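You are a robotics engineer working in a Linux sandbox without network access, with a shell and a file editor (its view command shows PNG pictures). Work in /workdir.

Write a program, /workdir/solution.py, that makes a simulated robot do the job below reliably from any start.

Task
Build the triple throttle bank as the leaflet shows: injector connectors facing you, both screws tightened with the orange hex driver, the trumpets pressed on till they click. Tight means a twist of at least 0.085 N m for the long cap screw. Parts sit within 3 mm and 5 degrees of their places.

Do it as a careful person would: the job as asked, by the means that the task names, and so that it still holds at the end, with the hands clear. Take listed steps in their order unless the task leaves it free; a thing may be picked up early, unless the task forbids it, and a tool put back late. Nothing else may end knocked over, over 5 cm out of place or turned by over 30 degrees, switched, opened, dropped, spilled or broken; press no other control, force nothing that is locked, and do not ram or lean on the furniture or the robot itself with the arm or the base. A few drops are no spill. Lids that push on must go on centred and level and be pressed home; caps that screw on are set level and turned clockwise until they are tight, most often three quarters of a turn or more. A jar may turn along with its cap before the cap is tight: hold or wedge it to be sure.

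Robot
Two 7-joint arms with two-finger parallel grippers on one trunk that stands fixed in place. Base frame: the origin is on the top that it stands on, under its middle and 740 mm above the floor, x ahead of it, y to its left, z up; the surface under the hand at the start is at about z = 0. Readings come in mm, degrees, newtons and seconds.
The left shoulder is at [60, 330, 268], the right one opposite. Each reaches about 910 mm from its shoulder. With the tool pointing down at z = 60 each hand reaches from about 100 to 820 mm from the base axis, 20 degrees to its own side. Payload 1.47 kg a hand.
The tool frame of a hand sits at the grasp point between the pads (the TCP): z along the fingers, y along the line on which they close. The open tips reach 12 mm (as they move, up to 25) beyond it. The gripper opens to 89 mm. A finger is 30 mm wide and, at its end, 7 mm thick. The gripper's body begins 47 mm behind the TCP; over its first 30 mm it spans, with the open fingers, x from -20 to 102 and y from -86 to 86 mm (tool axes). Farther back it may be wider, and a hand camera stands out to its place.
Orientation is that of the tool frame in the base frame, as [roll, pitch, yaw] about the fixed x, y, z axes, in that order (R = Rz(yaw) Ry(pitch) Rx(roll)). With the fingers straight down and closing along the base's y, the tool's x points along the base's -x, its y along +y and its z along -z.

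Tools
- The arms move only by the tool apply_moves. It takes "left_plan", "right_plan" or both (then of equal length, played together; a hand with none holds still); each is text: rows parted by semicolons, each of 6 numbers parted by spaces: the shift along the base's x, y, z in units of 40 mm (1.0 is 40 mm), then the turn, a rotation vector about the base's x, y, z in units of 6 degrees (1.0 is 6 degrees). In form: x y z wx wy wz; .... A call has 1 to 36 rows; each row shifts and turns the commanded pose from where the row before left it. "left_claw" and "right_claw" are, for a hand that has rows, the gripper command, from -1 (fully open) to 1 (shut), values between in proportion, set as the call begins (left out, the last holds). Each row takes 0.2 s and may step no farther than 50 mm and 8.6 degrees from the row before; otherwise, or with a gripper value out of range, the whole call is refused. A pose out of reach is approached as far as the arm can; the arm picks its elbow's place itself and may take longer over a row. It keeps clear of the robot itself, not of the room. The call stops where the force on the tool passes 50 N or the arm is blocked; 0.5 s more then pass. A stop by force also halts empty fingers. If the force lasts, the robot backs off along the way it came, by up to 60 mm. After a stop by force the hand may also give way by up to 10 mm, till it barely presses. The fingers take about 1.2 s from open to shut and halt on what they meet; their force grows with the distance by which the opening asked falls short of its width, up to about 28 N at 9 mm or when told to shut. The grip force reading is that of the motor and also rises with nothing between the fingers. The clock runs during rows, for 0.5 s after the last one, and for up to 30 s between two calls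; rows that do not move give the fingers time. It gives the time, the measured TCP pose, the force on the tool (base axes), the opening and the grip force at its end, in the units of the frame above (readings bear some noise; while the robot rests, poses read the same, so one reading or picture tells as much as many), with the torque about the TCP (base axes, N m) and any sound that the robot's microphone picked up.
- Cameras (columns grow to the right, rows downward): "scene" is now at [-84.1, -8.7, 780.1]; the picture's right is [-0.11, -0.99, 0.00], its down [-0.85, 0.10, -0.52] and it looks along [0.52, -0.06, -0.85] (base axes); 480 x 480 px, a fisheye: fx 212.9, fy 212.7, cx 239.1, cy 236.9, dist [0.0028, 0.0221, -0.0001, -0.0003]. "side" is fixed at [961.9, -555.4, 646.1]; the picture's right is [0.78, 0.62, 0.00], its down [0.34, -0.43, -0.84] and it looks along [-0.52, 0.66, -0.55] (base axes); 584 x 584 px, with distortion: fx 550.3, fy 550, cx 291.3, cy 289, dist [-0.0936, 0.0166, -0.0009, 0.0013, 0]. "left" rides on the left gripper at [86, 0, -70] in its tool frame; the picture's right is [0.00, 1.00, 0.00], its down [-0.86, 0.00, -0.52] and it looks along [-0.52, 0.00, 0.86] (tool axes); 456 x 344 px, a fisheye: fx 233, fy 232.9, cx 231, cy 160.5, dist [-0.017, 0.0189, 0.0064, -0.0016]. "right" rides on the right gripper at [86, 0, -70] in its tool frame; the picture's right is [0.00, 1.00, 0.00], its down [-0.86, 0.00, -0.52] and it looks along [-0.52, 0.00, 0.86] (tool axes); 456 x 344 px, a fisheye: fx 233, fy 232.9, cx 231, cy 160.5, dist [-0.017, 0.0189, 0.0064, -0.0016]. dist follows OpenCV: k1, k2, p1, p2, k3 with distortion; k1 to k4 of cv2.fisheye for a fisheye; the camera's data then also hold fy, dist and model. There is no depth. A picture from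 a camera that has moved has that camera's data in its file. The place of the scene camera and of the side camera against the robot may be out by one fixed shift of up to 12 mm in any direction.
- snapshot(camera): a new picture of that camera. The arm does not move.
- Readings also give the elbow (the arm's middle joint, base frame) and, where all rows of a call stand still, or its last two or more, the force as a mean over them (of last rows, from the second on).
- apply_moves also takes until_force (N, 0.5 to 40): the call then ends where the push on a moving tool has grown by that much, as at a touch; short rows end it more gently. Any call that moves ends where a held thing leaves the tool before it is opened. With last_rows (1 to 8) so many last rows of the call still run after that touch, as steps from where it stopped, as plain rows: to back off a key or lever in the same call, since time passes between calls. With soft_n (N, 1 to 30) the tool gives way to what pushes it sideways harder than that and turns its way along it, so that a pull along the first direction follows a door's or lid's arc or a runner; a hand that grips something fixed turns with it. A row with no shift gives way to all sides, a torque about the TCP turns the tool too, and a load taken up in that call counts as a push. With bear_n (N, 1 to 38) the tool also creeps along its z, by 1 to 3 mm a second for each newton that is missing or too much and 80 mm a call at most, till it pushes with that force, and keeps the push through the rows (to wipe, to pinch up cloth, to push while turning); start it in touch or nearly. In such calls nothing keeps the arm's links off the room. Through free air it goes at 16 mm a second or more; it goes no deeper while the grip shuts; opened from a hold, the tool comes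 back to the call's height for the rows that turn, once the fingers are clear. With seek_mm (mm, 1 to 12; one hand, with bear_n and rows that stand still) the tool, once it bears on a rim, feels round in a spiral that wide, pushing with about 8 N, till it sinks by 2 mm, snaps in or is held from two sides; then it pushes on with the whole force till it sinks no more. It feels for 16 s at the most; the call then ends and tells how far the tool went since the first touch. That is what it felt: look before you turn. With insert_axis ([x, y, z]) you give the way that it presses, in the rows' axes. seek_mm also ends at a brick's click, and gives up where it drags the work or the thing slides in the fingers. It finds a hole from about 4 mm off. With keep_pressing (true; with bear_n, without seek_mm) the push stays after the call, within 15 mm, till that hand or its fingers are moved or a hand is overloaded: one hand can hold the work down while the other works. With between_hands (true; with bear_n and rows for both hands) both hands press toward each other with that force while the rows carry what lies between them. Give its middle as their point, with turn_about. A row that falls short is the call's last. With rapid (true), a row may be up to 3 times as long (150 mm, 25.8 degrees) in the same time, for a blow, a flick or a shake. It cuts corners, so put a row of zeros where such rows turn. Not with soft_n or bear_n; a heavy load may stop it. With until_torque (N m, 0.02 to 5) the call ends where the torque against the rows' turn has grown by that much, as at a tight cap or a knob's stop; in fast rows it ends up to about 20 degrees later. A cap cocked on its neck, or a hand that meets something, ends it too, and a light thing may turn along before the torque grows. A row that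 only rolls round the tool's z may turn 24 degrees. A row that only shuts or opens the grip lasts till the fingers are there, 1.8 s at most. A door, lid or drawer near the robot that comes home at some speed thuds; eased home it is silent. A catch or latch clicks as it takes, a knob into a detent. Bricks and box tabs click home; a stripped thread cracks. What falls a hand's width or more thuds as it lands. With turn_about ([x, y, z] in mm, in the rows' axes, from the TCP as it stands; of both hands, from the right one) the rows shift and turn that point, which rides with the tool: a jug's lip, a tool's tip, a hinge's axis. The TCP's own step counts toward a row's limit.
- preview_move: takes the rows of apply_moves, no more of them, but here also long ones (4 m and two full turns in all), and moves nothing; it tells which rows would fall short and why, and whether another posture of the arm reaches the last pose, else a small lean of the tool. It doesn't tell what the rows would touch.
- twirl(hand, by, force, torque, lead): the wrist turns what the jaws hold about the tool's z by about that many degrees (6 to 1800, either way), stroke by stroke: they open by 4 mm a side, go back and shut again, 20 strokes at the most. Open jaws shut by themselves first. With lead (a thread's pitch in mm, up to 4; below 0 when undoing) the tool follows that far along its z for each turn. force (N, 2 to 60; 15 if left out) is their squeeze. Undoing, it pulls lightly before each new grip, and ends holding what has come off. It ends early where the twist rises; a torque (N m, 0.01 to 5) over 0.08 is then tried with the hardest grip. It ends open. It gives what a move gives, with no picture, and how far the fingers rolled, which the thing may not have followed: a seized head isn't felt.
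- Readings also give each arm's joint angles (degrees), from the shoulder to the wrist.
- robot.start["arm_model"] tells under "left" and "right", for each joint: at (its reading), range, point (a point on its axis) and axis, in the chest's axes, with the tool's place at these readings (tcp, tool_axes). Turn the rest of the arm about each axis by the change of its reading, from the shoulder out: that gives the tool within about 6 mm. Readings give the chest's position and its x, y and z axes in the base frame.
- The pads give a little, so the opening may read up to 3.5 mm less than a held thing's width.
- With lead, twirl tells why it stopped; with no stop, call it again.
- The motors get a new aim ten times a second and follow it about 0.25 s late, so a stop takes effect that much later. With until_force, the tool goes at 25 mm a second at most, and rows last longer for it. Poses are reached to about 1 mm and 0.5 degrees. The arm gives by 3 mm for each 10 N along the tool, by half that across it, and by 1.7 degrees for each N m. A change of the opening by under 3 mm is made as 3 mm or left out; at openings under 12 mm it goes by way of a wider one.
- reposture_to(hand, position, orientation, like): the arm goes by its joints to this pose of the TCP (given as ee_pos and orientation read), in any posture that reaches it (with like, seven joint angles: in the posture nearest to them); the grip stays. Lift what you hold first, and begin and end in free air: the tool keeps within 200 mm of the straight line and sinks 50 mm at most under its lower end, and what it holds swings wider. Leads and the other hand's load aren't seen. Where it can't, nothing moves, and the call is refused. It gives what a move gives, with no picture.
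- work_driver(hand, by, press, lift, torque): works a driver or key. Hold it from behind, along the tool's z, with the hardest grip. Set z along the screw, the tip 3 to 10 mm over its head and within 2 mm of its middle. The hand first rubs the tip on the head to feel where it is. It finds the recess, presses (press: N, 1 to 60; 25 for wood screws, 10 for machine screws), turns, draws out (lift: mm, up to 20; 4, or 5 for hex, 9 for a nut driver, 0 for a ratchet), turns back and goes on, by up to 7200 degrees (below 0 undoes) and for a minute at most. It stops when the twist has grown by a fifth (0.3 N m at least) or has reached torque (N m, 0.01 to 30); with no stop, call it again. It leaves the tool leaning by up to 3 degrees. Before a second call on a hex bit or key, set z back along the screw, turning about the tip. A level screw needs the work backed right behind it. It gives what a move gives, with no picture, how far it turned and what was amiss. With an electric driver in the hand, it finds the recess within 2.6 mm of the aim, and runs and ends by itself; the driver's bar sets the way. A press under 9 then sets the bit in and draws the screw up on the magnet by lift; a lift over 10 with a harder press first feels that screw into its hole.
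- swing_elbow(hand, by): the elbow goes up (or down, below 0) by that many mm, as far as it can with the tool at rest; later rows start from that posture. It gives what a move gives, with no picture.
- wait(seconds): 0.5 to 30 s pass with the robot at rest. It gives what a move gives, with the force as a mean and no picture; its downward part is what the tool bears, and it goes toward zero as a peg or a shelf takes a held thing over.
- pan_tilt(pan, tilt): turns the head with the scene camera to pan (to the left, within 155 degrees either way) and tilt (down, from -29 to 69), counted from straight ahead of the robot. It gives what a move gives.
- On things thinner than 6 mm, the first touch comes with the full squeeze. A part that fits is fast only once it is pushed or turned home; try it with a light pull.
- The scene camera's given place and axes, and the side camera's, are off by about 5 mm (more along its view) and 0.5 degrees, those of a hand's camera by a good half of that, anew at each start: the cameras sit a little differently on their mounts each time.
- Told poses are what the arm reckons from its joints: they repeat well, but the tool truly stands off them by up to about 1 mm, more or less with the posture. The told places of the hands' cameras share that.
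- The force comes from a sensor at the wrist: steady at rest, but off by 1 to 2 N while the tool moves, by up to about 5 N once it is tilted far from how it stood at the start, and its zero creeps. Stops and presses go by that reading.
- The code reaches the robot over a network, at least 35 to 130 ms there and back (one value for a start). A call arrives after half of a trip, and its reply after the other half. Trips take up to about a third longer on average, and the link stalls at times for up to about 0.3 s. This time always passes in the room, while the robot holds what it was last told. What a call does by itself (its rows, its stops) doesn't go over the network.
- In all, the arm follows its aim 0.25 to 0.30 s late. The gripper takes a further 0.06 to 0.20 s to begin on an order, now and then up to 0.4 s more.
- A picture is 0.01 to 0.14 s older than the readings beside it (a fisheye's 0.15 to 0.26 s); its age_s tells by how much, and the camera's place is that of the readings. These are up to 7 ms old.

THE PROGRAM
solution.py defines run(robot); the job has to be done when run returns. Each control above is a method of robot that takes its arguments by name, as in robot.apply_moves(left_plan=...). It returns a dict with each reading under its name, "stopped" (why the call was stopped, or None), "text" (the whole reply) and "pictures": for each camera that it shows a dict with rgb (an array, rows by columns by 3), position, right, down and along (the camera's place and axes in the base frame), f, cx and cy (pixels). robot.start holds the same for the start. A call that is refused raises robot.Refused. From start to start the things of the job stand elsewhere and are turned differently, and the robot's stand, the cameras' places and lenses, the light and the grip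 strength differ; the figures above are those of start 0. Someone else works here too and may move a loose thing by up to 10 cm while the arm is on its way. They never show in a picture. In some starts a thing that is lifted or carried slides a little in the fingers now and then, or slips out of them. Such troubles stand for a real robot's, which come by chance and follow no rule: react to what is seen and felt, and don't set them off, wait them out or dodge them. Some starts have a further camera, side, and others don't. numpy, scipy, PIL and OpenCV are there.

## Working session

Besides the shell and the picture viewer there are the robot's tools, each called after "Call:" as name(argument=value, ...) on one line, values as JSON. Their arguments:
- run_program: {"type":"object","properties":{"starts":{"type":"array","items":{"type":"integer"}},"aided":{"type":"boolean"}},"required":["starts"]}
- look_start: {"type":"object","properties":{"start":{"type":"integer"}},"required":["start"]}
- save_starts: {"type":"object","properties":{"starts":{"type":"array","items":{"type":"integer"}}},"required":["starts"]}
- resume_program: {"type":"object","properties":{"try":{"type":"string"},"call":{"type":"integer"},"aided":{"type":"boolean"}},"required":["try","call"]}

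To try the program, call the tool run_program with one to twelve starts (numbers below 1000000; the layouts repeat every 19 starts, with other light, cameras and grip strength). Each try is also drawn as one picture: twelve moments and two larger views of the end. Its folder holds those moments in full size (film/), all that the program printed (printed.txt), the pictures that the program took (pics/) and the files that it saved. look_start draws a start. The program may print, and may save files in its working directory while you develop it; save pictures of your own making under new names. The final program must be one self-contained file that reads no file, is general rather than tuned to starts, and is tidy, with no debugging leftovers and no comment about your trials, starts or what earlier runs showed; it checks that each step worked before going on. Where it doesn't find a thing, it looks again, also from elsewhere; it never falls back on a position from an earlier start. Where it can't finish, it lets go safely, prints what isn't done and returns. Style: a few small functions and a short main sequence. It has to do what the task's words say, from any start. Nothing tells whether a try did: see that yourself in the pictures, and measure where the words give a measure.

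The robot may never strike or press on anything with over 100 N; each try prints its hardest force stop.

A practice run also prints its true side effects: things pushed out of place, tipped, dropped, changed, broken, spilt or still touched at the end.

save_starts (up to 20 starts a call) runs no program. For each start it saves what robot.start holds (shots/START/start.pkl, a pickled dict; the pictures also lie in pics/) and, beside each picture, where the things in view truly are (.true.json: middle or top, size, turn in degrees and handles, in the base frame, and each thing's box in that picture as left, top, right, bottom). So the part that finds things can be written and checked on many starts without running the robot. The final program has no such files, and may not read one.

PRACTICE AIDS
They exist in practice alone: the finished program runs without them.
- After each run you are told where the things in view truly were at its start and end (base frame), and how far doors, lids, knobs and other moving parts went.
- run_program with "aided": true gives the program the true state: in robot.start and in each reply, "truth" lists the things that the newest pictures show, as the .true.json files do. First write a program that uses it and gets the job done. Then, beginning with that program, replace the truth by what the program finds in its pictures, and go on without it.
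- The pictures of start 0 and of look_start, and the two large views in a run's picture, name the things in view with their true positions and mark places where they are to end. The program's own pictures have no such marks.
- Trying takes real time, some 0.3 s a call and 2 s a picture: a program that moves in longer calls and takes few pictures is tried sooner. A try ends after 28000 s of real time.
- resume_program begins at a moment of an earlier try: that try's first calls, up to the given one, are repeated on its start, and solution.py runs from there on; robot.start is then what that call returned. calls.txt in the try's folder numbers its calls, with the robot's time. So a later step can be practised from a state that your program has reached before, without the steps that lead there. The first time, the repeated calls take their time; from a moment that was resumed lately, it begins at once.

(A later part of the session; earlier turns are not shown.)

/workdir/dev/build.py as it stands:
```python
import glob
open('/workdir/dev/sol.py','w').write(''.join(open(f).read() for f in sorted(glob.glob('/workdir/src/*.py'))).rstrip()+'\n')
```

```bash
cd /workdir && cat src/g_handling.py src/h_steps.py
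```

```text
# ---------------------------------------------------------------- taking and setting down

CLEAR_HEIGHT = 85  # finger tips at this height pass over all loose parts but the driver
TAKE_GAP, RELEASE_GAP = 12, 9  # how much wider than a part the fingers open
PECKS = [(0, 0)] + [p[:2] for r, n in ((0.8, 6), (1.6, 10), (2.5, 14)) for p in circle(r, 0, n=n)]


def roomiest(arm, options, width=None, suits=lambda T: True):
    """Of (cost, tool pose) options, one that the arm reaches from above with room round the hand."""
    rooms = [min(arm.hand_room(T, width), 10) for _, T in options]
    for room, (cost, T) in sorted(zip(rooms, options), key=lambda o: o[1][0] - o[0]):
        if (room > 1 and all(arm.hand_room(raised(T, z), width) > min(room, 6) - 1 for z in (40, 80))
                and all(arm.posture(raised(T, z)) is not None for z in (0, 80)) and suits(T)):
            return T
    return None


def grasps(kind):
    """Ways to take a kind of part, as (turn, lean, shift on the pads): the wanted ones, then makeshifts.

    A fallen part is taken aslant from its top end, so that a quarter turn of the hand stands it up.
    """
    if kind is not kind.standing:
        return ([(0, 38, 15), (180, -52, -15)],
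                [(yaw, lean, 15 * np.sign(lean)) for yaw in (0, 180) for lean in (0, 12, -12, 24, -24)])
    yaws = kind.grip.yaws if kind in (RAIL, DRIVER) else ANY_YAW
    leaning = [(yaw, lean, shift + 8 * np.sign(lean))
               for yaw, lean, shift in product(yaws, (0, 10, 20, 30, -15), kind.grip.shifts)]
    return (list(product(kind.grip.yaws, [0], kind.grip.shifts)),
            [way for way in leaning if abs(way[2]) < 10 or kind is RAIL])


def best_grasp(arm, part, ways):
    """The best tool pose for taking a part, if there is any; one that has failed comes last."""
    grip, options = part.kind.grip, []
    for yaw, lean, shift in ways:
        T = down(0, 0, 0, heading(part.pose) + yaw, lean)
        T = pose(*(apply(part.pose, (0, 0, grip.tips)) - apply(T, (shift, 0, reach_of_tips(grip.width))))) @ T
        failed = any(norm(place(T) - place(old)) < 20 and norm(turn_between(T, old)) < 25
                     for old in arm.cell.tried)
        awkward = abs(wrap(heading(T) - arm.azimuth(T))) / 40 + abs(wrap(yaw)) / 60
        options.append((awkward + abs(lean) / 4 + abs(shift) ** 0.5 + 20 * failed, T))
    with arm.cell.ignoring(part):
        return roomiest(arm, options, grip.width + TAKE_GAP)


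def plan_grasp(arm, part):
    """A tool pose for taking a part, in the part's frame, and whether the part can be mounted from it."""
    for makeshift, ways in enumerate(grasps(part.kind)):
        if (tool := best_grasp(arm, part, ways)) is not None:
            return inv(part.pose) @ tool, not makeshift and part.kind is part.kind.standing
    return None, False


def above(part, hold, by):
    """The tool pose of a grasp, raised till the finger tips are that far over the part."""
    return raised(part.pose @ hold, part.kind.height - part.kind.grip.tips + by)


def sight(arm, part, attempt):
    """Looks for a part where it was last seen; gives it as it is now, or None."""
    top, kind = apply(part.pose, (0, 0, part.kind.height)), part.kind.standing
    views = [arm.view_pose(top, arm.azimuth(part.pose) + yaw, 220, lean)
             for lean in (0, 12, 24, 36) for yaw in np.roll((0, -30, 30), attempt)]
    with suppress(StopIteration):
        arm.travel(next(T for T in views if arm.hand_room(T) > 15 and arm.posture(T) is not None))
    view = arm.look()
    arm.cell.forget(part)
    arm.cell.note(view, kind)
    near = [p for p in arm.cell.parts if p.kind.standing is kind and norm(place(p.pose) - place(part.pose)) < 40]
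    if not near and view.coverage(part) > 0.6 and (seen := fit_part([view], part)).score > 0.5:
        return arm.cell.renew(part, seen)  # it touches something of its colour
    return min(near, key=lambda p: norm(place(p.pose) - place(part.pose)), default=None)


def draw_out(arm, part):
    """Draws a hemmed-in part toward the open bench, with the finger tips on top of it."""
    cell, width = arm.cell, 37 * (part.kind.standing is TRUMPET)
    points = apply(part.pose, np.vstack(part.kind.solids))[::5]
    top = [*points[points[:, 2] > points[:, 2].max() - 5].mean(0)[:2], part.kind.height + reach_of_tips(width)]
    with cell.ignoring(part):
        ways = [(np.log(cdist(points[:, :2] + way[:2], cell.obstacles[:, :2]).min(1) + 1).mean(), way)
                for way in circle(15, 0) if cell.is_open(top + 8 * way)]
        way = 2.5 * highest(ways or [(0, np.zeros(3))])[1]
        tool = roomiest(arm, [(abs(yaw) / 40, down(*top, yaw)) for yaw in ANY_YAW], width + 1,
                        lambda T: arm.hand_room(pose(*way) @ T, width + 1) > 1)
    if tool is None or part.kind.sunk:
        raise Trouble(f"the {part.kind.name} at {place(part.pose)[:2].round()} cannot be reached")
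    arm.grip(width)
    arm.travel(raised(tool, CLEAR_HEIGHT))
    arm.settle(raised(tool, 25))
    if arm.lower(32, 2, 1):
        arm.move(pose(*way) @ arm.tool, 3, until_force=10)
    arm.rise(CLEAR_HEIGHT, 10)
    cell.renew(part, part._replace(pose=pose(*way / 2) @ part.pose))
    cell.tried.clear()


def close_in(arm, part, hold):
    """Brings the open hand over a part, looking as it comes; gives the part, or None if it is gone."""
    arm.grip(part.kind.grip.width + TAKE_GAP)
    for go, by in ((arm.travel, max(30, CLEAR_HEIGHT - part.kind.height)), (arm.settle, 10)):
        go(above(part, hold, by))
        view = arm.look()
        seen = fit_part([view], part, reach=5)
        if seen.score < 0.4:
            arm.cell.forget(part)
            arm.cell.note(view)
            return None
        part = arm.cell.renew(part, seen)
    return part


def fills_hand(arm, kind):
    """Whether the opening suits a kind of part; a soft one gives in the grip."""
    return abs(arm.width - kind.grip.width) < (9 if kind.grip.squeeze else 3.5)


def take(arm, part, hold):
    """Grips a part, notes how it sits in the hand and lifts it."""
    arm.settle(above(part, hold, 10))
    arm.settle(part.pose @ hold)
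    arm.grip(part.kind.grip.squeeze)
    if not fills_hand(arm, part.kind):
        arm.grip(part.kind.grip.width + TAKE_GAP)
        raise Trouble(f"the {part.kind.name} was missed")
    arm.cell.tried.clear()
    arm.cell.forget(part)
    arm.cell.holder = part.pose if part.kind.sunk else arm.cell.holder
    arm.held = Part(part.kind, inv(arm.tool) @ fit_part([arm.look()], part, reach=4).pose)
    arm.rise(10, 4)
    arm.rise(70)


def check_hold(arm):
    """Looks whether the held part is still there, and allows for any sliding; gives the picture."""
    view, (kind, T, _) = arm.look(), arm.carried
    if not fills_hand(arm, kind) or kind.grip.squeeze and view.coverage(arm.carried) < 0.2:
        arm.held = None
        raise Dropped(f"the {kind.name} slipped out of the fingers")
    pads = view.tool @ pose(*apply(arm.held.pose, (0, 0, kind.grip.tips + 6)))
    if kind is DRIVER:
        for _ in range(2):
            T, _ = fit([view], kind.edges, kind.colour, T, (0, 0, 6, 0, 0, 0), pads, 12)
            T, _ = fit([view], BIT.edges, BIT.colour, T, (0, 0, 0, 1, 3, 0), pads, 8)
    else:
        seen, share = fit([view], kind.edges, kind.colour, T, (0.3, 0.3, 6, 0, 6 * (kind.height > kind.span), 0), pads, 12)
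        aside, _, downward = (place(seen) - place(T)) @ pads[:3, :3]
        T = seen if share > 0.5 and max(abs(aside), downward) > 2.2 else T
    arm.held = Part(kind, inv(view.tool) @ T)
    return view


def feel_in(arm, tool, depth, spare, force=6):
    """Lowers the held part into a hole, trying round about, till it is within spare of the tool pose."""
    hover = depth + 4
    for shift in PECKS:
        arm.settle(raised(pose(*shift) @ tool, hover))
        arm.lower(hover + 2, force, 1.5)
        short = arm.tool[2, 3] - tool[2, 3]
        if short < spare:
            return
        hover = max(depth, short) + 3
        arm.rise(hover - short, 5)
    raise Trouble(f"the {arm.held.kind.name} does not go in")


def let_go(arm, lift):
    width, arm.held = arm.held.kind.grip.width, None
    arm.grip(width + RELEASE_GAP)
    arm.rise(lift, 10)


def as_it_rests(held):
    """The held part in the best way of resting that the hand can turn it to."""
    standing = held.kind.standing
    ways = [Part(kind, held.pose @ held.kind.frame @ inv(kind.frame)) for kind in (standing, *standing.fallen)]
    return next((way for way in ways if way.pose[2, 2] < -0.53), held)


def resting_place(arm):
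    """The held part as it may rest in its holder, or else on a free spot of the bench, easy to take."""
    def easy(T):
        return kind.sunk or best_grasp(arm, Part(kind, T @ hold), grasps(kind)[0]) is not None

    kind, hold, _ = as_it_rests(arm.held)
    spots = [arm.cell.holder] if kind.sunk else arm.cell.free_spots(arm)
    options = [(rank / 8 + abs(yaw) / 20, spot @ pose(rz=yaw) @ inv(hold))
               for rank, spot in enumerate(spots) for yaw in ANY_YAW]
    tool = roomiest(arm, [(cost + abs(heading(T)) / 30, T) for cost, T in options],
                    arm.width + RELEASE_GAP if kind.sunk else None, easy)
    if tool is None:
        raise Trouble(f"there is no room to set the {kind.name} down")
    return Part(kind, tool @ hold)


def put_back(arm):
    part = resting_place(arm)
    arm.travel(raised(part.pose @ inv(as_it_rests(arm.held).pose), 80))
    check_hold(arm)
    tool = part.pose @ inv(as_it_rests(arm.held).pose)
    if part.kind.sunk:
        feel_in(arm, tool, part.kind.sunk, 7)
    elif not arm.move(raised(tool, 14), 5, until_force=5):
        arm.lower(20, 3, 1)
    let_go(arm, CLEAR_HEIGHT)
    arm.cell.parts.append(part)
    arm.cell.update_obstacles()


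def pick_up(cell, kind):
    """Gets a part of a kind into a hand; tells whether it can be mounted as it is held."""
    for attempt in range(8):
        part = cell.find(kind)
        arm = cell.arm_for(cell.holder if kind.sunk and part.kind is not kind else part.pose)
        if part.kind is not SCREW and (part := sight(arm, part, attempt)) is None:
            continue
        hold, final = plan_grasp(arm, part)
        failures = sum(norm((place(T) - place(part.pose))[:2]) < 40 for T in cell.tried)
        if hold is None or failures > 2 and not part.kind.sunk:
            draw_out(arm, part)
            continue
        cell.tried.append(part.pose @ hold)
        if part := close_in(arm, part, hold):
            take(arm, part, hold)
            return final
    raise Trouble(f"no {kind.name} could be picked up")


def fetch(cell, kind):
    """Takes a part, setting it down and taking it anew till it can be mounted; gives the arm."""
    for _ in range(5):
        if pick_up(cell, kind):
            return cell.arm
        put_back(cell.arm)
    raise Trouble(f"the {kind.name} cannot be got upright into the hand")


# ---------------------------------------------------------------- the leaflet's steps

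TWIST = 0.17  # N m, twice what the screws need


def body_seen(arm, view):
    """The body's pose as the arm sees it in its present posture."""
    view = view.without(arm.cell.built + ([arm.carried] if arm.held else []))
    body, share = fit_body([view], arm.body, (1.5, 1.5, 0, 0, 0, 0.3), reach=4)
    return body if share > 0.3 else arm.body


def offer(arm, home, depth):
    """Holds the part over its place on the body; gives the tool pose that would bring it home."""
    kind = arm.held.kind
    yaws = [0] if kind in (INJECTOR, RAIL) else ANY_YAW
    tools = [arm.body @ home @ pose(rz=yaw) @ inv(arm.held.pose) for yaw in yaws]
    tool = roomiest(arm, [(abs(heading(T)) / 30, T) for T in tools], kind.grip.width + RELEASE_GAP)
    if tool is None:
        raise Trouble(f"there is no room to mount the {kind.name}")
    goal = inv(arm.body) @ tool @ arm.held.pose
    arm.travel(raised(tool, depth + 40))
    arm.move(raised(tool, depth + 18), 5, until_force=8)
    view = check_hold(arm)
    if slant(arm.held.pose) > 3:
        raise Trouble(f"the {kind.name} has slid askew in the fingers")
    return body_seen(arm, view) @ goal @ inv(arm.held.pose)


def reach_for(cell, tips, width):
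    """Brings the tips of the empty hand, at an opening, to a point on the body; gives the arm."""
    arm, local = cell.arm, raised(down(*tips), reach_of_tips(width))
    arm.grip(width)
    arm.travel(raised(arm.body @ local, 50))
    tool = body_seen(arm, arm.look()) @ local
    arm.settle(raised(tool, 20))
    arm.settle(tool)
    return arm


def seen_at(arm, kind, home):
    """Looks at a part in its place on the body; gives its pose against that place."""
    view = arm.look()
    place_seen = body_seen(arm, view) @ home
    view = view.without([p for p in arm.cell.built if p.kind is RAIL and kind is INJECTOR])
    seen = fit_part([view], Part(kind, place_seen), (0.7, 0.7, 3, 0, 0, 0 if kind.round else 9), reach=5)
    if seen.score < 0.3 or view.coverage(seen) < 0.2:
        raise Trouble(f"the {kind.name} is not in its place")
    return inv(place_seen) @ seen.pose


def fit_loosely(cell, kind, home, depth, spare=5):
    """Mounts a part as far as it sinks into its place by itself."""
    arm = fetch(cell, kind)
    with suppress(Dropped):  # it may have dropped into its place
        feel_in(arm, offer(arm, home, depth), depth, spare)
        let_go(arm, 40)
    seen_at(arm, kind, home)
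    cell.add(Part(kind, arm.body @ home))


def fit_seal(cell, at):
    fit_loosely(cell, SEAL, pose(*at, 48), 3, 6)


def press_seal(cell, at):
    """Pushes a seal home in the full grip, since finger tips would sink into the rubber."""
    for force in (28, 36):
        arm = reach_for(cell, (*at, 53.5), 31)
        arm.grip(0)
        arm.push(force)
        arm.grip(31)
        arm.rise(40)
        if seen_at(arm, SEAL, pose(*at, 45))[2, 3] < 0.7:
            return
    raise Trouble("the seal does not go home")


def make_room(cell, _):
    """Takes the rail away from the body's front, where the parts to come would hem it in."""
    if within(cell.body, place(cell.find(RAIL).pose), 105, 200):
        put_back(fetch(cell, RAIL))


def fit_injector(cell, at):
    fit_loosely(cell, INJECTOR, pose(*at, 35), 22)


def fit_spacer(cell, at):
    fit_loosely(cell, SPACER, pose(*at, 60), 6, 2.4)


def fit_rail(cell, at):
    fit_loosely(cell, RAIL, pose(*at, 90), 13)


def fit_screw(cell, at):
    fit_loosely(cell, SCREW, pose(*at, 56.5), 38.5)


def upright(arm, tool):
    """The upright tool pose that has the driver's tip where the given one has it."""
    T = down(0, 0, 0, heading(tool))
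    return pose(*(place(tool @ arm.held.pose) - place(T @ arm.held.pose))) @ T


def drive(arm):
    """Works the driver till it stops; tells whether its tip is then where a screwed-down head has it."""
    for _ in range(8):
        if arm.cell.call("work_driver", hand=arm.name, by=3600, press=10, lift=5, torque=TWIST - 0.03):
            return 93 < arm.carried.pose[2, 3] < 100
        arm.move(upright(arm, arm.tool))
    return False


def twist(arm):
    """Turns the driver on by small steps till the wrist feels the wanted twist; gives the twist."""
    arm.rise(-2)
    for _ in range(8):
        arm.move(arm.tool @ pose(rz=3))
        felt = arm.read("wrist_torque")[2]
        if felt > TWIST:
            break
    arm.move(arm.tool @ pose(rz=-2))
    return felt


def tighten(cell, at):
    arm = cell.arm if cell.arm.held else fetch(cell, DRIVER)
    for _ in range(3):
        tool = offer(arm, pose(*at, 107.5), 52)  # at that height the bit shows against the rail
        arm.settle(raised(upright(arm, tool), 4))
        tight = drive(arm) and twist(arm) > TWIST
        arm.rise(15, 3)
        arm.rise(35)
        if tight:
            return
    raise Trouble("the screw is not tight")


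def return_driver(cell, _):
    for _ in range(4):
        if cell.arm.held:
            put_back(cell.arm)
        if cell.find(DRIVER).kind is DRIVER:
            return
        pick_up(cell, DRIVER)
    raise Trouble("the driver is not back in its stand")


def face_connector(cell, at):
    """Sets an injector's connector straight between the fingers."""
    arm = reach_for(cell, (at[0] + 29, at[1], 73), 26)
    arm.grip(10)
    pinched = 12 < arm.width < 14.5
    arm.grip(26)
    arm.rise(60)
    if not pinched or abs(heading(seen_at(arm, INJECTOR, pose(*at, 35)))) > 7:
        raise Trouble("the connector does not face the front")


def fit_trumpet(cell, at):
    cell.sounds = ""
    fit_loosely(cell, TRUMPET, pose(*at, 76), 7.5, 2.5)


def press_trumpet(cell, at):
    """Presses on a trumpet's rim with the finger tips till it clicks."""
    arm = reach_for(cell, (*at, 126), 37)
    for force in (24, 32, 40):
        if "snap" not in cell.sounds:
            arm.push(force)
    arm.rise(30)
    if "snap" not in cell.sounds:
        raise Trouble("the trumpet did not click")
    seen_at(arm, TRUMPET, pose(*at, 75))


# ---------------------------------------------------------------- the job

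STEPS = [("looking over the bench", [None], [lambda cell, _: cell.survey()]),
         ("the seals", SEATS, [fit_seal, press_seal]),
         ("making room round the rail", [None], [make_room]),
         ("the injectors", SEATS, [fit_injector]),
         ("the spacers", POSTS, [fit_spacer]),
         ("the rail", [(0, 0)], [fit_rail]),
         ("putting the screws in", POSTS, [fit_screw]),
         ("tightening the screws", POSTS, [tighten]),
         ("putting the driver back", [None], [return_driver]),
         ("setting the connectors straight", SEATS, [face_connector]),
         ("the trumpets", BORES, [fit_trumpet, press_trumpet])]


def recover(cell, _=None):
    """Lifts the hands clear and puts back what they hold."""
    for arm in cell.arms:
        if arm.tool[2, 3] < (260 if arm.held or arm.hand_room(arm.tool) < 8 else 70):
            arm.rise(60, 10)
        if arm.held:
            put_back(arm)


def withdraw(cell, _):
    recover(cell)
    for arm in cell.arms:
        arm.park()


def persist(cell, step, at, tries=10):
    """Does a step, starting it afresh after any trouble; tells whether it worked."""
    for attempt in range(tries):
        try:
            if attempt:
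                recover(cell)
            step(cell, at)
            return True
        except Trouble as trouble:
            print(f"Trouble: {trouble}.")
    return False


def run(robot):
    cell = Cell(robot)
    for done, (_, places, steps) in enumerate(STEPS):
        if not all(persist(cell, step, at) for at in places for step in steps):
            print("Not done:", ", ".join(words for words, *_ in STEPS[done:]))
            break
    persist(cell, withdraw, None)
```

```bash
cd /workdir && cat src/c_vision.py src/d_search.py
```

```text
# ---------------------------------------------------------------- pictures

class View:
    """A hand camera's picture, white-balanced on the bench top."""

    def __init__(self, picture, arm):
        self.arm, self.tool = arm, arm.tool
        self.focal = np.array([picture["f"], picture["fy"]])
        self.centre = np.array([picture["cx"], picture["cy"]])
        self.bend = np.r_[picture["dist"][::-1], 1]
        self.told = pose(*picture["position"])
        axes = np.array([picture[k] for k in ("right", "down", "along")], float).T
        self.told[:3, :3] = Rotation.from_matrix(axes).as_matrix()
        rgb = cv2.GaussianBlur(picture["rgb"].astype(np.float32), (0, 0), 0.7)
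        r, g, b = np.moveaxis(rgb, 2, 0)
        bench = (b > 1.3 * r) & (g > 1.15 * r) & (b < 1.55 * g) & (g > 25)
        self.rgb = rgb * np.float32(BENCH_RGB / np.median(rgb[bench], 0)) if bench.any() else rgb
        level = np.log(self.rgb + 6)
        self.tint = level[..., ::2] - level[..., 1:2]
        rows, columns = np.indices(r.shape)
        lens = np.hypot(columns - self.centre[0], rows - self.centre[1]) < 1.05 * self.focal[0]
        hand = self.draw([block(*b) for b in finger_boxes(arm.width)], self.tool)
        self.clear = cv2.erode(np.uint8(lens & ~hand & (rows < 0.85 * len(r))), np.ones((5, 5)),
                               borderValue=0) > 0

    @property
    def eye(self):
        return self.told @ self.arm.lens_fix

    def project(self, points):
        p = apply(inv(self.eye), points)
        r = np.hypot(p[..., 0], p[..., 1]) + 1e-9
        angle = np.arctan2(r, p[..., 2])
        scale = angle * np.polyval(self.bend, np.minimum(angle, 1.3) ** 2) / r
        return p[..., :2] * scale[..., None] * self.focal + self.centre

    def on_level(self, pixel, z):
        """Where the ray through a pixel meets the height z."""
        d = (pixel - self.centre) / self.focal
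        angle = r = norm(d) + 1e-9
        for _ in range(6):
            angle = r / np.polyval(self.bend, angle ** 2)
        ray = self.eye[:3, :3] @ np.r_[np.sin(angle) * d / r, np.cos(angle)]
        return place(self.eye) + ray * (z - self.eye[2, 3]) / min(ray[2], -1e-3)

    def mask(self, colour):
        low, high = COLOURS[colour][1:]
        return (cv2.inRange(self.tint, low, high) > 0) & self.clear

    def channel(self, colour):
        return self.rgb @ np.float32(COLOURS[colour][0])

    def draw(self, solids, T):
        canvas = np.zeros(self.rgb.shape[:2], np.uint8)
        for solid in solids:
            corners = np.int32(self.project(apply(T, solid)) * 8)
            cv2.fillConvexPoly(canvas, cv2.convexHull(corners), 1, shift=3)
        return canvas > 0

    def coverage(self, part):
        """The share of a part's outline that shows its colour."""
        drawn = self.draw(part.kind.coloured, part.pose) & self.clear
        return np.count_nonzero(self.mask(part.kind.colour) & drawn) / max(30, np.count_nonzero(drawn))

    def without(self, parts):
        """The view with those parts masked out."""
        view = copy(self)
        for part in parts:
            view.clear = view.clear & ~self.draw(part.kind.pieces, part.pose)
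        return view

    def outline(self, solids, T, front=()):
        """The border of what shows of convex solids behind others, as pairs of points in their frame."""
        edges = []
        for solid, shows in [(s, True) for s in solids] + [(s, False) for s in front]:
            corners = np.float32(self.project(apply(T, solid)))
            order = cv2.convexHull(corners, clockwise=shows, returnPoints=False)[:, 0]
            for i, j in zip(order, np.roll(order, -1)):
                run = np.linspace(solid[i], solid[j], 2 + int(norm(corners[i] - corners[j]) / 3))
                edges += zip(run, run[1:])
        edges, shown = np.array(edges), self.draw(solids, T) & ~self.draw(front, T)
        pixel, outward = self.edge_pixels(apply(T, edges))
        return edges[sample(shown, pixel - 2 * outward) > 0.5 + sample(shown, pixel + 2.5 * outward)]

    def edge_pixels(self, edges):
        """Each edge's middle in the picture and the way to its darker side."""
        along = self.project(edges[:, 1]) - self.project(edges[:, 0])
        along /= norm(along, axis=1, keepdims=True) + 1e-9
        return self.project(edges.mean(1)), along[:, ::-1] * [-1, 1]


def sample(image, pixels):
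    pixels = np.float32(pixels)
    flat = pixels.ndim == 2
    values = cv2.remap(np.float32(image), pixels[None] if flat else pixels, None, cv2.INTER_LINEAR)
    return values[0] if flat else values


def nearest_edges(image, pixel, outward, reach):
    """How far outward the picture falls most steeply, and how steeply."""
    steps = np.arange(-reach - 1, reach + 1.01, 0.5)
    profile = sample(image, pixel[:, None] + steps[:, None] * outward[:, None])
    slope, steps = profile[:, :-2] - profile[:, 2:], steps[2:-2]
    before, here, after = slope[:, :-2], slope[:, 1:-1], slope[:, 2:]
    peaks = np.where((here >= before) & (here > after), np.maximum(here, 0), 0)
    best = np.arange(len(pixel)), (peaks * np.exp(-0.5 * (steps / reach) ** 2)).argmax(1)
    fine = 0.25 * (before - after)[best] / np.minimum((before - 2 * here + after)[best], -1e-6)
    return steps[best[1]] + np.clip(fine, -0.5, 0.5), peaks[best]


def fit(views, edges_of, colour, T, freedom, axes=None, reach=6, lens=0):
    """Moves the pose T till its edges lie on those in the pictures.

    freedom is the spread allowed in each shift and turn about axes; with lens, the camera's
    mount is fitted too. Returns the pose and the share of edges that were found.
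    """
    axes = pose(*place(T)) if axes is None else axes
    spread = np.r_[freedom, np.multiply(lens, [4, 4, 4, 1, 1, 1]), 0.3] + 1e-5
    images, total = [view.channel(colour) for view in views], np.zeros(13)
    for reach in np.round(2 * np.geomspace(reach, 2, 7)) / 2:
        rows = []
        for view, image in zip(views, images):
            edges = apply(T, edges_of(view, T))
            if len(edges) == 0:
                continue
            pixel, outward = view.edge_pixels(edges)
            points = edges.mean(1)
            pull = np.stack([((view.project(points + e) - pixel) * outward).sum(1) * 10
                             for e in 0.1 * np.eye(3)], 1)
            own, camera = (np.c_[pull @ F[:3, :3],
                                 np.radians(np.cross(points - place(F), pull) @ F[:3, :3])]
                           for F in (axes, view.eye))
            offset, strength = nearest_edges(image, pixel, outward, reach)
            table = np.c_[own, -camera, np.ones(len(own)), offset - total[12], strength]
            rows += list(table[sample(view.clear, pixel) > 0.9])
        if len(rows) < 8:
            return T, 0.0
        rows = np.array(rows)
        J, offset, strength = rows[:, :13], rows[:, 13], rows[:, 14]
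        strength = np.clip(strength / max(2, 0.6 * np.percentile(strength, 75)), 0, 1)
        weight = 3 * strength / (1 + (offset / (0.4 * reach)) ** 2) ** 2
        step = np.linalg.solve(J.T @ (J * weight[:, None]) + np.diag(spread ** -2),
                               J.T @ (weight * offset) - total / spread ** 2)
        total += step
        T = axes @ pose(*step[:6]) @ inv(axes) @ T
        if lens:
            views[0].arm.lens_fix = views[0].arm.lens_fix @ pose(*step[6:12])
    return T, np.mean((strength > 0.4) & (abs(offset) < 1.2))


def overlap(a, b):
    return np.count_nonzero(a & b) / max(1, np.count_nonzero(a | b))


def centroid(mask):
    m = cv2.moments(np.uint8(mask), True)
    return np.array([m["m10"], m["m01"]]) / max(1, m["m00"])


def blobs(view, colour):
    """The patches of a colour, with their holes filled."""
    mask = cv2.morphologyEx(np.uint8(view.mask(colour)), cv2.MORPH_CLOSE, np.ones((3, 3)))
    for contour in cv2.findContours(mask, cv2.RETR_EXTERNAL, cv2.CHAIN_APPROX_SIMPLE)[0]:
        if cv2.contourArea(contour) > 25:
            yield cv2.drawContours(np.zeros_like(mask), [contour], 0, 1, -1) > 0


def recognise(view, kind, blob):
    """The part at rest that best explains a patch; its score tells how well, by area and by edges."""
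    def cover(T):
        free = ~view.draw(kind.front, T)
        return overlap(blob & (free | coloured), view.draw(kind.solids, T) & view.clear & free)

    guesses, coloured, middle = [], view.mask(kind.colour), np.vstack(kind.solids).mean(0)
    for T in kind.rests:
        z = apply(T, middle)[2]
        seen = view.on_level(centroid(blob), z)
        T = pose(*(seen - apply(T, middle))) @ T
        drawn = view.draw(kind.solids, T)
        if 0.4 < np.count_nonzero(blob) / max(1, np.count_nonzero(drawn)) < 1.8:
            guesses.append(pose(*(seen - view.on_level(centroid(drawn), z))) @ T)
    fits = [fit([view], kind.edges, kind.colour, T, kind.freedom, T, reach=4)
            for T in sorted(guesses, key=cover)[-6:] if cover(T) > 0.35]
    if not fits:
        return Part(kind, None, 0)
    part = fit_part([view], Part(kind, highest((cover(T) + share, T) for T, share in fits)[1]), reach=3)
    return part._replace(score=0.6 * cover(part.pose) + 0.4 * part.score - 0.07 * (kind is not kind.standing))


def fit_part(views, part, freedom=None, **options):
    """A part moved onto its edges in the pictures; its score is the share of them found."""
    kind = part.kind
    return Part(kind, *fit(views, kind.sure_edges, kind.colour, part.pose, freedom or kind.freedom, part.pose,
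                           **options))


# ---------------------------------------------------------------- finding things on the bench

CELL = 2.0
GRID = np.stack(np.meshgrid(np.arange(100, 700, CELL), np.arange(-660, 660, CELL), indexing="ij"), -1)


def flatten(view, image, z):
    """A picture laid out on the grid at the height z."""
    return sample(image * view.clear, view.project(np.dstack([GRID, np.full(GRID.shape[:2], z)])))


def best_pose(layers, headings):
    """The place and heading at which the spots of all layers score highest."""
    best = (-np.inf, None)
    for a in headings:
        score = sum(np.roll(image, -np.rint(apply(pose(rz=a), [*spot, 0])[:2] / CELL).astype(int), (0, 1))
                    for image, spots in layers for spot in spots)
        at = np.unravel_index(score.argmax(), score.shape)
        best = max(best, (score[at], pose(*GRID[at], rz=a)), key=lambda b: b[0])
    return best


def ring_response(flat, rings):
    """How strongly the grid shows rings of (radius, weight) round each cell."""
    distance = CELL * np.hypot(*np.mgrid[-14:15, -14:15])
    bands = [(abs(distance - r) < 1.6, weight) for r, weight in rings]
    return cv2.filter2D(flat, -1, sum(weight * band / band.sum() for band, weight in bands))


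def fit_body(views, T, freedom=(9, 9, 0, 0, 0, 3), **options):
    return fit(views, lambda view, T: BODY_EDGES, "grey", T, freedom, **options)


def find_body(views):
    """The throttle body, known by the bright rims of its bores, seats and posts."""
    found = []
    for view in views:
        grey, layers = view.channel("grey") * view.mask("grey"), []
        for z, r, spots in ((83.5, 18.6, BORES), (49, 14, SEATS), (66, 9.5, POSTS)):
            response = ring_response(flatten(view, grey, z), ((r, 1), (r - 6, -0.5), (r + 6, -0.5)))
            layers.append((np.minimum(cv2.dilate(response, np.ones((2, 2))), 40), spots))
        score, T = best_pose(layers, range(0, 360, 3))
        found.append((score, *fit_body([view], T, reach=3)))
    score, T, share = max(found, key=lambda f: f[0] * f[2])
    return T if share > 0.45 else None


def find_leaflet(views, bare):
    """The leaflet, known by its white front edge and the bare bench round it."""
    white = sum(flatten(view, view.mask("grey") & (view.channel("grey") > 110), 0) for view in views)
    inside = np.float32(np.minimum(white, 1) - 2 * bare)
    front, side = np.linspace(-204, 204, 14), np.linspace(-20, 90, 4)
    layers = [(inside, [(91, y) for y in front] + list(product(side, (-205, 205)))),
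              (np.float32(bare), [(101, y) for y in front] + list(product(side, (-215, 215))))]
    layers = [(cv2.blur(image, (4, 4)), spots) for image, spots in layers]
    rough = heading(best_pose(layers, range(-60, 61, 4))[1])
    score, T = best_pose(layers, rough + np.arange(-3, 3.1))
    return T if score > 22 else None


def on_bench(view, blob, body):
    """Whether a patch is wholly in view and borders on the bare bench or the front of the body's base."""
    near = (cv2.dilate(np.uint8(blob), np.ones((13, 13))) > 0) & ~blob
    ground = view.mask("bench") | view.draw([block((20, 47), (-150, 150), [12])], body)
    return view.clear[near].mean() > 0.9 and ground[near].mean() > 0.2


def find_screws(views, spots):
    """The screws among the spots: from every side a head shows a dark recess in a bright ring."""
    def shade(view, r):
        return sample(view.channel("grey"), view.project(spots[:, None] + circle(r, 0, n=8))).mean(1) + 9

    contrast, screws = np.min([np.log(shade(view, 4) / shade(view, 1.2)) for view in views], 0), []
    while contrast.max() > 0.25:
        head = spots[contrast.argmax()]
        contrast[norm(spots - head, axis=1) < 12] = 0
        screws.append(fit_part(views, Part(SCREW, pose(*head) @ pose(z=-SCREW.height)), (1, 1, 0, 0, 0, 0), reach=3))
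    return [screw for screw in screws if screw.score > 0.4]
```

```bash
cd /workdir && cat dev/lying.py dev/wrapper.py dev/spy.py dev/sm.sh dev/tr.sh dev/off.py; cat solution.py
```

```text
"""Practice only: lets parts fall on purpose, to try the recovery."""
import sol, spy, numpy as np
from sol import *
def drop(arm,rng,tilt=None,plate=False):
    held=arm.held; kind=held.kind; T=arm.tool; spy.P('DROP',kind.name,'plate' if plate else '')
    for _ in range(300):
        a=rng.choice([-1,1])*rng.uniform(*(tilt or {RAIL:(45,70),TRUMPET:(50,70),SEAL:(55,70)}.get(kind,(30,55))))
        at=apply(arm.body,(rng.uniform(45,65)+10*(kind.span>40),arm.side*rng.uniform(0,150),0)) if plate else (rng.uniform(380,540),arm.side*rng.uniform(150,420),0)
        G=down(*at,rng.uniform(-120,120))@(pose(rx=a) if kind is RAIL else pose(ry=a))
        P=apply(G@held.pose,kind.corners); G=pose(*(at-P.mean(0))[:2],rng.uniform(15,45)-P[:,2].min())@G
        low=min(apply(G,block(*b))[:,2].min() for b in hand_boxes(89 if kind is RAIL else kind.grip.width+12))
        G=raised(G,max(0,10-low))
        if arm.hand_room(G)>6 and arm.hand_room(G,kind.grip.width+(60 if kind is RAIL else 12))>6 and all(arm.posture(raised(G,z)) is not None for z in (0,80)): break
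    else: raise Trouble('no drop pose')
    arm.travel(raised(G,80)); arm.move(G,10,until_force=8); arm.held=None
    arm.grip(min(89,kind.grip.width+(60 if kind is RAIL else 12))); arm.cell.call('wait',seconds=1); arm.rise(90); arm.grip(kind.grip.squeeze)
    arm.travel(down(max(place(G)[0],400),place(G)[1],190))
    arm.held=held
def tell(cell,kind):
    v=cell.arm.look(); T=cell.robot.log[-1][2].get('truth') or []
    spy.P('STATE',[(t['centre'],t['tilt']) for t in T if t['name'].endswith(kind.name)])
def experiment(robot,kinds,reps=2):
    cell=Cell(robot); cell.survey(); rng=np.random.default_rng(int(abs(robot.start['left_ee_pos'][0])*10))
    others=[]; oldfind=Cell.find
    def find(c,kind):
        for _ in c.searches(kind):
            found=[(p.score,p) for p in c.parts if p.kind.standing is kind and not any(norm(place(p.pose)-o)<15 and p.kind is kind for o in others)]
            if found: return highest(found)[1]
        raise Trouble(f'no {kind.name} was found')
    Cell.find=find
    for kind in kinds:
        others.clear(); spy.P('KIND',kind.name)
        if not persist(cell,lambda c,_: sol.fetch(c,kind),None,3): continue
        others+=[place(p.pose) for p in cell.parts if p.kind is kind]
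        for rep in range(reps):
            try: drop(cell.arm,rng,plate=rep==1)
            except Trouble as e: spy.P('dropfail',e)
            tell(cell,kind); cell.arm.held=None; t0=cell.reply['clock']
            ok=persist(cell,lambda c,_: sol.fetch(c,kind),None,3)
            print(kind.name,rep,'OK' if ok else 'FAILED',round(cell.reply['clock']-t0)); spy.P('RESULT',kind.name,ok)
            if not ok: break
        persist(cell,recover,None,2)
    persist(cell,withdraw,None,2)
def sabotage(kinds,seed=0):
    """In the whole job, lets the first part of each of these kinds fall."""
    left=list(kinds); old=sol.fetch; rng=np.random.default_rng(seed)
    def fetch(cell,kind):
        arm=old(cell,kind)
        if kind in left: left.remove(kind); drop(arm,rng)
        return arm
    sol.fetch=fetch
import sys; sys.path.insert(0,'/workdir/dev')
import sol, spy
def run(robot): spy.guarded(spy.install(robot), sol.run)
"""Debug tracing by monkeypatching."""
import sol, numpy as np, functools, traceback, pickle
from sol import *
from rec import Rec
np.set_printoptions(precision=1,suppress=True,linewidth=170)
LOG=open('trace.txt','w'); DEPTH=[0]; CELL_=[None]
def P(*a): print('  '*DEPTH[0]+' '.join(str(x) for x in a),file=LOG,flush=True)
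def fmt(v):
    if isinstance(v,sol.Part): return f'{v.kind.name}{fmt(v.pose)} s{v.score:.2f}'
    if isinstance(v,np.ndarray) and v.shape==(4,4):
        tilt=np.degrees(np.arccos(min(1,abs(v[2,2]))))
        return f'[{v[0,3]:.1f} {v[1,3]:.1f} {v[2,3]:.1f} h{heading(v):.1f}'+(f' t{tilt:.1f}]' if tilt>0.3 else ']')
    if isinstance(v,(sol.Arm,sol.Kind)): return v.name
    if isinstance(v,(sol.Cell,sol.View)): return ''
    if isinstance(v,(tuple,list)): return '('+' '.join(fmt(x) for x in v)+')'
    if isinstance(v,float): return f'{v:.2f}'
    return str(v)
def trace(owner,name,nest=True):
    f=getattr(owner,name)
    @functools.wraps(f)
    def g(*a,**k):
        if nest: P('>',name,*[fmt(x) for x in a]); DEPTH[0]+=1
        try: r=f(*a,**k)
        except Trouble as e: P('!',name,e); raise
        finally:
            if nest: DEPTH[0]-=1
        if nest:
            if r is not None: P('<',name,fmt(r))
        else: P('=',name,*[fmt(x) for x in a[:2]],'->',fmt(r))
        return r
    setattr(owner,name,g)
SKIP=('left','right','chest','head','text','truth','pictures','clock','arm_model','stops so far','stopped in')
def install(robot,names=()):
    rec=Rec(robot); old=sol.Cell.call
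    def call(s,control,**k):
        CELL_[0]=s
        try: r=old(s,control,**k)
        except Trouble as e: P('REFUSED',control,k,e); raise
        if control=='wait': return r
        h=k.get('hand') or ('left' if 'left_plan' in k else 'right'); a=s.arms[h=='left']; R=s.reply
        extra={x:v for x,v in R.items() if not x.startswith(SKIP) and v is not None}
        opt={x:v for x,v in k.items() if not x.endswith('plan') and x not in('hand','position','orientation','like')}
        P(f'#{len(rec.log)-1} {R["clock"]:.0f}s',control[:5],h[0],fmt(a.tool),'F',a.read('contact_force'),'w',a.width,opt or '',extra or '')
        return r
    sol.Cell.call=call
    oldlook=sol.Arm.look
    def look(s):
        v=oldlook(s); T=rec.log[-1][2].get('truth') or []
        near=[t for t in T if np.hypot(*(np.array(t['centre'][:2])-place(s.tool)[:2]))<45]
        if s.held:
            k=s.held.kind.standing; C=s.carried.pose@s.held.kind.frame; mid=apply(C,{'injector':(7,0,34),'rail':(11,11.5,16)}.get(k.name,(0,0,k.height/2)))
            c=[t for t in T if t['name'].endswith(k.name)]
            if c:
                t=min(c,key=lambda t:norm(t['centre']-mid))
                P(f'#{len(rec.log)-1} HELD',k.name,'err(tool)',(t['centre']-mid)@s.tool[:3,:3],'tilt',t['tilt'],'dyaw',round(wrap(t['yaw']-90-heading(C))) if not k.round else '','w',s.width)
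                return v
        near=[t for t in near if np.hypot(*(np.array(t['centre'][:2])-place(s.tool)[:2]))<30]
        P(f'#{len(rec.log)-1} look',*[f"TRUE {t['name'].split()[-1]} {t['centre']} y{t['yaw']} t{t['tilt']}" for t in near])
        return v
    sol.Arm.look=look
    for n in ('fit_part','fit_body'): trace(sol,n,False)
    oldfit=sol.fit
    def fit(views,e,colour,T,fr,axes=None,reach=6,lens=0):
        r=oldfit(views,e,colour,T,fr,axes,reach,lens)
        if reach==12 or colour=='black': P('SLIDE',colour,(place(r[0])-place(T))@views[0].tool[:3,:3],f'tilt {turn_between(T,r[0])@views[0].tool[:3,1]:.1f} s{r[1]:.2f}')
        return r
    sol.fit=fit
    sol.print=lambda *a: (P('PRINT',*a),print(*a))
    for n in ('plan_grasp','resting_place','fetch','sight','close_in','take','put_back','check_hold','recover','offer','feel_in','press_seal','press_trumpet','let_go','seen_at','twist','face_connector','make_room','draw_out',*names):
        if hasattr(sol,n): trace(sol,n)
    if hasattr(sol,'STEPS'): sol.STEPS[:]=[(w,p,[getattr(sol,f.__name__,f) for f in fs]) for w,p,fs in sol.STEPS]
    return rec
def guarded(rec,fn):
    try: fn(rec)
    except Exception: P(traceback.format_exc()); print(traceback.format_exc()[-200:])
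    finally:
        rec.save()
        c=CELL_[0]
        if c:
            c.robot=None; pickle.dump(c,open('cell.pkl','wb'))
def resumed(robot,run):
    import glob
    c=pickle.load(open(sorted(glob.glob(f'/workdir/runs/{run}*'))[0]+'/cell.pkl','rb'))
    c.robot=robot; c.reply=robot.start; c.sounds=''
    K={k.name:k for b in vars(sol).values() if isinstance(b,sol.Kind) for k in [b,*b.fallen]}
    fix=lambda p: p and p._replace(kind=K[p.kind.name])
    c.holder=getattr(c,'holder',None)
    c.parts=[fix(p) for p in c.parts]; c.built=[fix(p) for p in c.built]
    for a in c.arms: a.held=fix(a.held)
    c.update_obstacles(); return c
#!/bin/bash
# usage: sm.sh run kind nlines : compact view of a drop experiment
d=$(ls -d /workdir/runs/${1}* | head -1); sed -n "/^KIND $2/,/^KIND [^${2:0:1}]/p" $d/trace.txt | grep -E "KIND|DROP|STATE|RESULT|> take|> draw_out|< plan_grasp|< sight|> sight|< close_in|< resting_place|PRINT|HELD|limit|leant" | sed 's/^ *//' | sed -n "${4:-1},\$p" | head -${3:-60} | cut -c1-170
#!/bin/bash
# usage: tr.sh run pattern-from nlines [cols]
d=$(ls -d /workdir/runs/${1}* | head -1); sed -n "/$2/,\$p" $d/trace.txt | head -${3:-80} | sed "s/{'until_force': \([0-9]*\)}/uf\1/; s/{'[a-z]*_claw': \(.\{3,4\}\)[0-9]*}/claw\1/; s/'stopped': .stopped in row \([0-9]*\) ([a-z]* hand): the force on the tool changed by as much.*tool got./TOUCH r\1/; s/'stopped': .stopped in row \([0-9]*\) ([a-z]* hand): the force on the tool passed its limit at \([0-9]*\) N.*measured one./SPIKE \2 r\1/; s/ apply / /; s/^ *//" | cut -c1-${4:-190}
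import sys,pickle; sys.path.insert(0,'/workdir/dev')
import build
from sol import *
from mont import mont
from lay import things
np.set_printoptions(precision=1,suppress=True,linewidth=170)
def load(f): return pickle.load(open(f,'rb'))
class FakeArm:
    def __init__(s): s.lens_fix=np.eye(4)
def views(f):
    arms={'left':FakeArm(),'right':FakeArm()}; out=[]
    for d in load(f):
        h=d['cam']
        if h not in arms: continue
        a=arms[h]; a.tool=pose(*d[h+'_pos']); a.tool[:3,:3]=d[h+'_R']; a.width=d[h+'_w']
        v=View(d,a); v.tag=d['tag']; v.hand=h; out.append(v)
    return out
def show(v,pts=None,scale=4,gain=1.5,pad=14,box=None):
    im=cv2.resize(np.clip(v.rgb*gain,0,255).astype(np.uint8),None,fx=scale,fy=scale,interpolation=cv2.INTER_CUBIC)
    if pts is not None and len(pts):
        uv=v.project(pts)
        for u,w in (uv+.5)*scale-.5: cv2.circle(im,(int(round(u)),int(round(w))),1,(255,255,0),-1)
        if box is None: box=np.r_[np.maximum(uv.min(0)-pad,0),uv.max(0)+pad].astype(int)
    if box is not None and len(box): im=im[box[1]*scale:box[3]*scale,box[0]*scale:box[2]*scale]
    return im
from rec import Replay,Done
import sol
def replay(run,fn=None,stop=None):
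    r=Replay(f'/workdir/runs/{run}/calls.pkl',stop); V=[]; c=Cell(r); old=Arm.look
    def look(s):
        v=old(s); v.i=r.i; v.hand=s.name; V.append(v); return v
    Arm.look=look
    try: (fn or Cell.survey)(c)
    except Done: pass
    finally: Arm.look=old
    return c,V
def closeups(f):
    out={}
    for name,p,h,tool,pic,fix in load(f):
        a=FakeArm(); a.lens_fix=fix; a.tool=tool; a.width=88.7
        out.setdefault(name,(p,[]))[1].append(View(pic,a))
    return out
import glob,functools
@functools.lru_cache(4)
def runlog(run):
    d=sorted(glob.glob(f'/workdir/runs/{run}*'))[0]
    return load(d+'/calls.pkl'),load(d+'/cell.pkl')
def view_at(run,i):
    L,c=runlog(run); h=L[i][1]['camera']; a=c.arms[h=='left']
    j=i
    while h+'_ee_pos' not in L[j][2]: j-=1
    c.reply=L[j][2]; return View(L[i][2]['pictures'][h],a)
def truth_at(run,i,name,near=None):
    L,c=runlog(run); v=view_at(run,i); near=place(v.tool)[:2] if near is None else near
    return min([t for t in L[i][2]['truth'] if name in t['name']],key=lambda t:norm(np.array(t['centre'][:2])-near))
def overlay(v,p,scale=5,**k): return show(v,apply(p.pose,p.kind.edges(v,p.pose).mean(1)),scale,**k)
def cell_at(run,i=None):
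    L,c=runlog(run); K={k.name:k for b in vars(sol).values() if isinstance(b,Kind) for k in [b,*b.fallen]}
    fix=lambda p: p and p._replace(kind=K[p.kind.name])
    c.parts=[fix(p) for p in c.parts]; c.built=[fix(p) for p in c.built]
    for a in c.arms: a.held=fix(a.held)
    if i: c.reply=L[i][2]
    c.update_obstacles(); return c
import sys; sys.path.insert(0,'/workdir/dev')
import sol, spy, lying
from sol import *
def run(robot): spy.guarded(spy.install(robot), lambda r: lying.experiment(r,[SEAL,INJECTOR,SPACER,RAIL,TRUMPET,SCREW,DRIVER]))
```

```bash
cd /workdir && python3 dev/build.py && cp solution.py dev/wrapper_drop.py && cp dev/sol.py solution.py && wc -l solution.py && grep -n "open(\|import " solution.py
```

```text
1393 solution.py
5:from collections import namedtuple
6:from contextlib import contextmanager, suppress
7:from copy import copy
8:from itertools import product
10:import cv2
11:import numpy as np
12:from numpy.linalg import inv, norm
13:from scipy.spatial.distance import cdist
14:from scipy.spatial.transform import Rotation
832:    def is_open(self, point):
847:                if part.score > 0.5 and self.is_open(place(part.pose)):
1010:                for way in circle(15, 0) if cell.is_open(top + 8 * way)]
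```

Call:
run_program(starts=[19,26])

```text
start 19: the program ran to its end; ended at 1467 s after 833 calls; force stops 0; side effects: none; picture: runs/039_start19/film.png
truly, at the start (base frame, mm): seat seal middle [520.0, -141.0, 6.0], turned 170.0 degrees; rail injector middle [486.0, -298.0, 34.0], turned 125.0 degrees; seat seal middle [526.0, -53.0, 6.0], turned -125.0 degrees; rail injector middle [448.0, -90.0, 34.0], turned 101.0 degrees; seat seal middle [607.0, -121.0, 6.0], turned 161.0 degrees; rail injector middle [300.0, -252.0, 34.0], turned -69.0 degrees; rail spacer middle [560.0, 48.0, 15.0], turned -28.0 degrees; rail spacer middle [385.0, -102.0, 15.0], turned -65.0 degrees; fuel rail middle [617.0, 83.0, 16.0], turned 91.0 degrees; long cap screw middle [490.0, 303.0, 30.0], turned 90.0 degrees; long cap screw middle [490.0, 347.0, 30.0], turned 90.0 degrees; intake trumpet middle [409.0, 280.0, 23.0], turned 95.0 degrees; intake trumpet middle [471.0, 534.0, 23.0], turned 142.0 degrees; intake trumpet middle [527.0, 221.0, 23.0], turned -44.0 degrees; large hex driver middle [570.0, 425.0, 80.0], turned 90.0 degrees; triple bank leaflet middle [227.0, 3.0, 133.0], turned 83.0 degrees
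truly, at the end (base frame, mm): seat seal middle [450.0, -5.0, 51.0], turned 94.0 degrees; rail injector middle [457.0, 75.0, 69.0], turned 90.0 degrees; seat seal middle [450.0, 155.0, 51.0], turned -139.0 degrees; rail injector middle [457.0, -5.0, 69.0], turned 90.0 degrees; seat seal middle [450.0, 75.0, 51.0], turned 134.0 degrees; rail injector middle [457.0, 155.0, 69.0], turned 90.0 degrees; rail spacer middle [475.0, 35.0, 75.0], turned 18.0 degrees; rail spacer middle [475.0, 115.0, 75.0], turned -155.0 degrees; fuel rail middle [462.0, 87.0, 106.0], turned 90.0 degrees; long cap screw middle [475.0, 35.0, 76.0], turned 92.0 degrees; long cap screw middle [475.0, 115.0, 76.0], turned 71.0 degrees; intake trumpet middle [400.0, -5.0, 98.0], turned 49.0 degrees; intake trumpet middle [400.0, 75.0, 98.0], turned 127.0 degrees; intake trumpet middle [400.0, 155.0, 98.0], turned -29.0 degrees; large hex driver middle [571.0, 425.0, 80.0], turned 91.0 degrees
Trouble: the injector has slid askew in the fingers.

start 26: the program ran to its end; ended at 1821 s after 1046 calls; force stops 0; side effects: none; picture: runs/039_start26/film.png
truly, at the start (base frame, mm): seat seal middle [610.0, -118.0, 6.0], turned 53.0 degrees; rail injector middle [300.0, -322.0, 34.0], turned 9.0 degrees; seat seal middle [488.0, -360.0, 6.0], turned -12.0 degrees; rail injector middle [545.0, -303.0, 34.0], turned 119.0 degrees; seat seal middle [617.0, 49.0, 6.0], turned 19.0 degrees; rail injector middle [442.0, -244.0, 34.0], turned 71.0 degrees; rail spacer middle [487.0, -278.0, 15.0], turned 38.0 degrees; rail spacer middle [316.0, -110.0, 15.0], turned 173.0 degrees; fuel rail middle [532.0, -44.0, 16.0], turned 83.0 degrees; long cap screw middle [490.0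, 203.0, 30.0], turned 90.0 degrees; long cap screw middle [490.0, 247.0, 30.0], turned 90.0 degrees; intake trumpet middle [384.0, 202.0, 23.0], turned 22.0 degrees; intake trumpet middle [276.0, 266.0, 23.0], turned 45.0 degrees; intake trumpet middle [267.0, 416.0, 23.0], turned -137.0 degrees; large hex driver middle [570.0, 325.0, 80.0], turned 90.0 degrees; triple bank leaflet middle [175.0, -36.0, 133.0], turned 86.0 degrees
truly, at the end (base frame, mm): seat seal middle [450.0, -105.0, 51.0], turned 41.0 degrees; rail injector middle [457.0, 55.0, 69.0], turned 89.0 degrees; seat seal middle [450.0, 55.0, 51.0], turned -14.0 degrees; rail injector middle [457.0, -105.0, 69.0], turned 90.0 degrees; seat seal middle [450.0, -25.0, 51.0], turned 19.0 degrees; rail injector middle [457.0, -25.0, 69.0], turned 91.0 degrees; rail spacer middle [475.0, -65.0, 75.0], turned 38.0 degrees; rail spacer middle [475.0, 15.0, 75.0], turned 156.0 degrees; fuel rail middle [462.0, -13.0, 106.0], turned 89.0 degrees; long cap screw middle [475.0, -65.0, 76.0], turned 76.0 degrees; long cap screw middle [475.0, 15.0, 76.0], turned 62.0 degrees; intake trumpet middle [400.0, -105.0, 98.0], turned 37.0 degrees; intake trumpet middle [400.0, 55.0, 98.0], turned 35.0 degrees; intake trumpet middle [400.0, -25.0, 98.0], turned -152.0 degrees; large hex driver middle [569.0, 325.0, 80.0], turned 90.0 degrees
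Trouble: the driver has slid askew in the fingers.
```

```bash
cd /workdir/dev && grep -n "REFUSED" ../runs/03[78]*/trace.txt | cut -c1-420 | awk 'NR<=3 || NR%12==0' | head -12; ./tr.sh 038_start10 '^ *#519' 22 200
```

```text
../runs/037_start4/trace.txt:2240:    REFUSED reposture_to {'hand': 'left', 'position': [399.56936704230475, 481.5217955260524, 112.789638533917], 'orientation': [-179.0527843632478, -48.597460071738794, -75.5889804793214], 'like': [15.0, 26.69623639676979, -66.7169347407933, 128.27554118987734, 57.35749830356377, 90.42808316328637, -159.28952059073276]} it found no way there; nothing moved
../runs/037_start4/trace.txt:2249:    REFUSED reposture_to {'hand': 'left', 'position': [399.56936704230475, 481.5217955260524, 112.789638533917], 'orientation': [-179.0527843632478, -48.597460071738794, -75.5889804793214], 'like': [15.0, 26.69623639676979, -66.7169347407933, 128.27554118987734, 57.35749830356377, 90.42808316328637, -159.28952059073276]} it found no way there; nothing moved
../runs/037_start4/trace.txt:2258:    REFUSED reposture_to {'hand': 'left', 'position': [399.56936704230475, 481.5217955260524, 112.789638533917], 'orientation': [-179.0527843632478, -48.597460071738794, -75.5889804793214], 'like': [15.0, 26.69623639676979, -66.7169347407933, 128.27554118987734, 57.35749830356377, 90.42808316328637, -159.28952059073276]} it found no way there; nothing moved
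../runs/038_start10/trace.txt:1016:    REFUSED reposture_to {'hand': 'right', 'position': [500.34005141177283, -236.88988929921138, 109.90061446493787], 'orientation': [177.97131081146617, -52.18586371382137, -88.55514424954005], 'like': [30.0, 27.033390382500386, 2.478799067752959, 109.43065527926336, -42.721582500521635, 82.21908919373067, 143.46470472757005]} it found no way there; nothing moved
../runs/038_start10/trace.txt:1103:    REFUSED reposture_to {'hand': 'right', 'position': [500.34005141177283, -236.88988929921138, 109.90061446493787], 'orientation': [177.97131081146617, -52.18586371382137, -88.55514424954005], 'like': [30.0, 27.033390382500386, 2.478799067752959, 109.43065527926336, -42.721582500521635, 82.21908919373067, 143.46470472757005]} it found no way there; nothing moved
```

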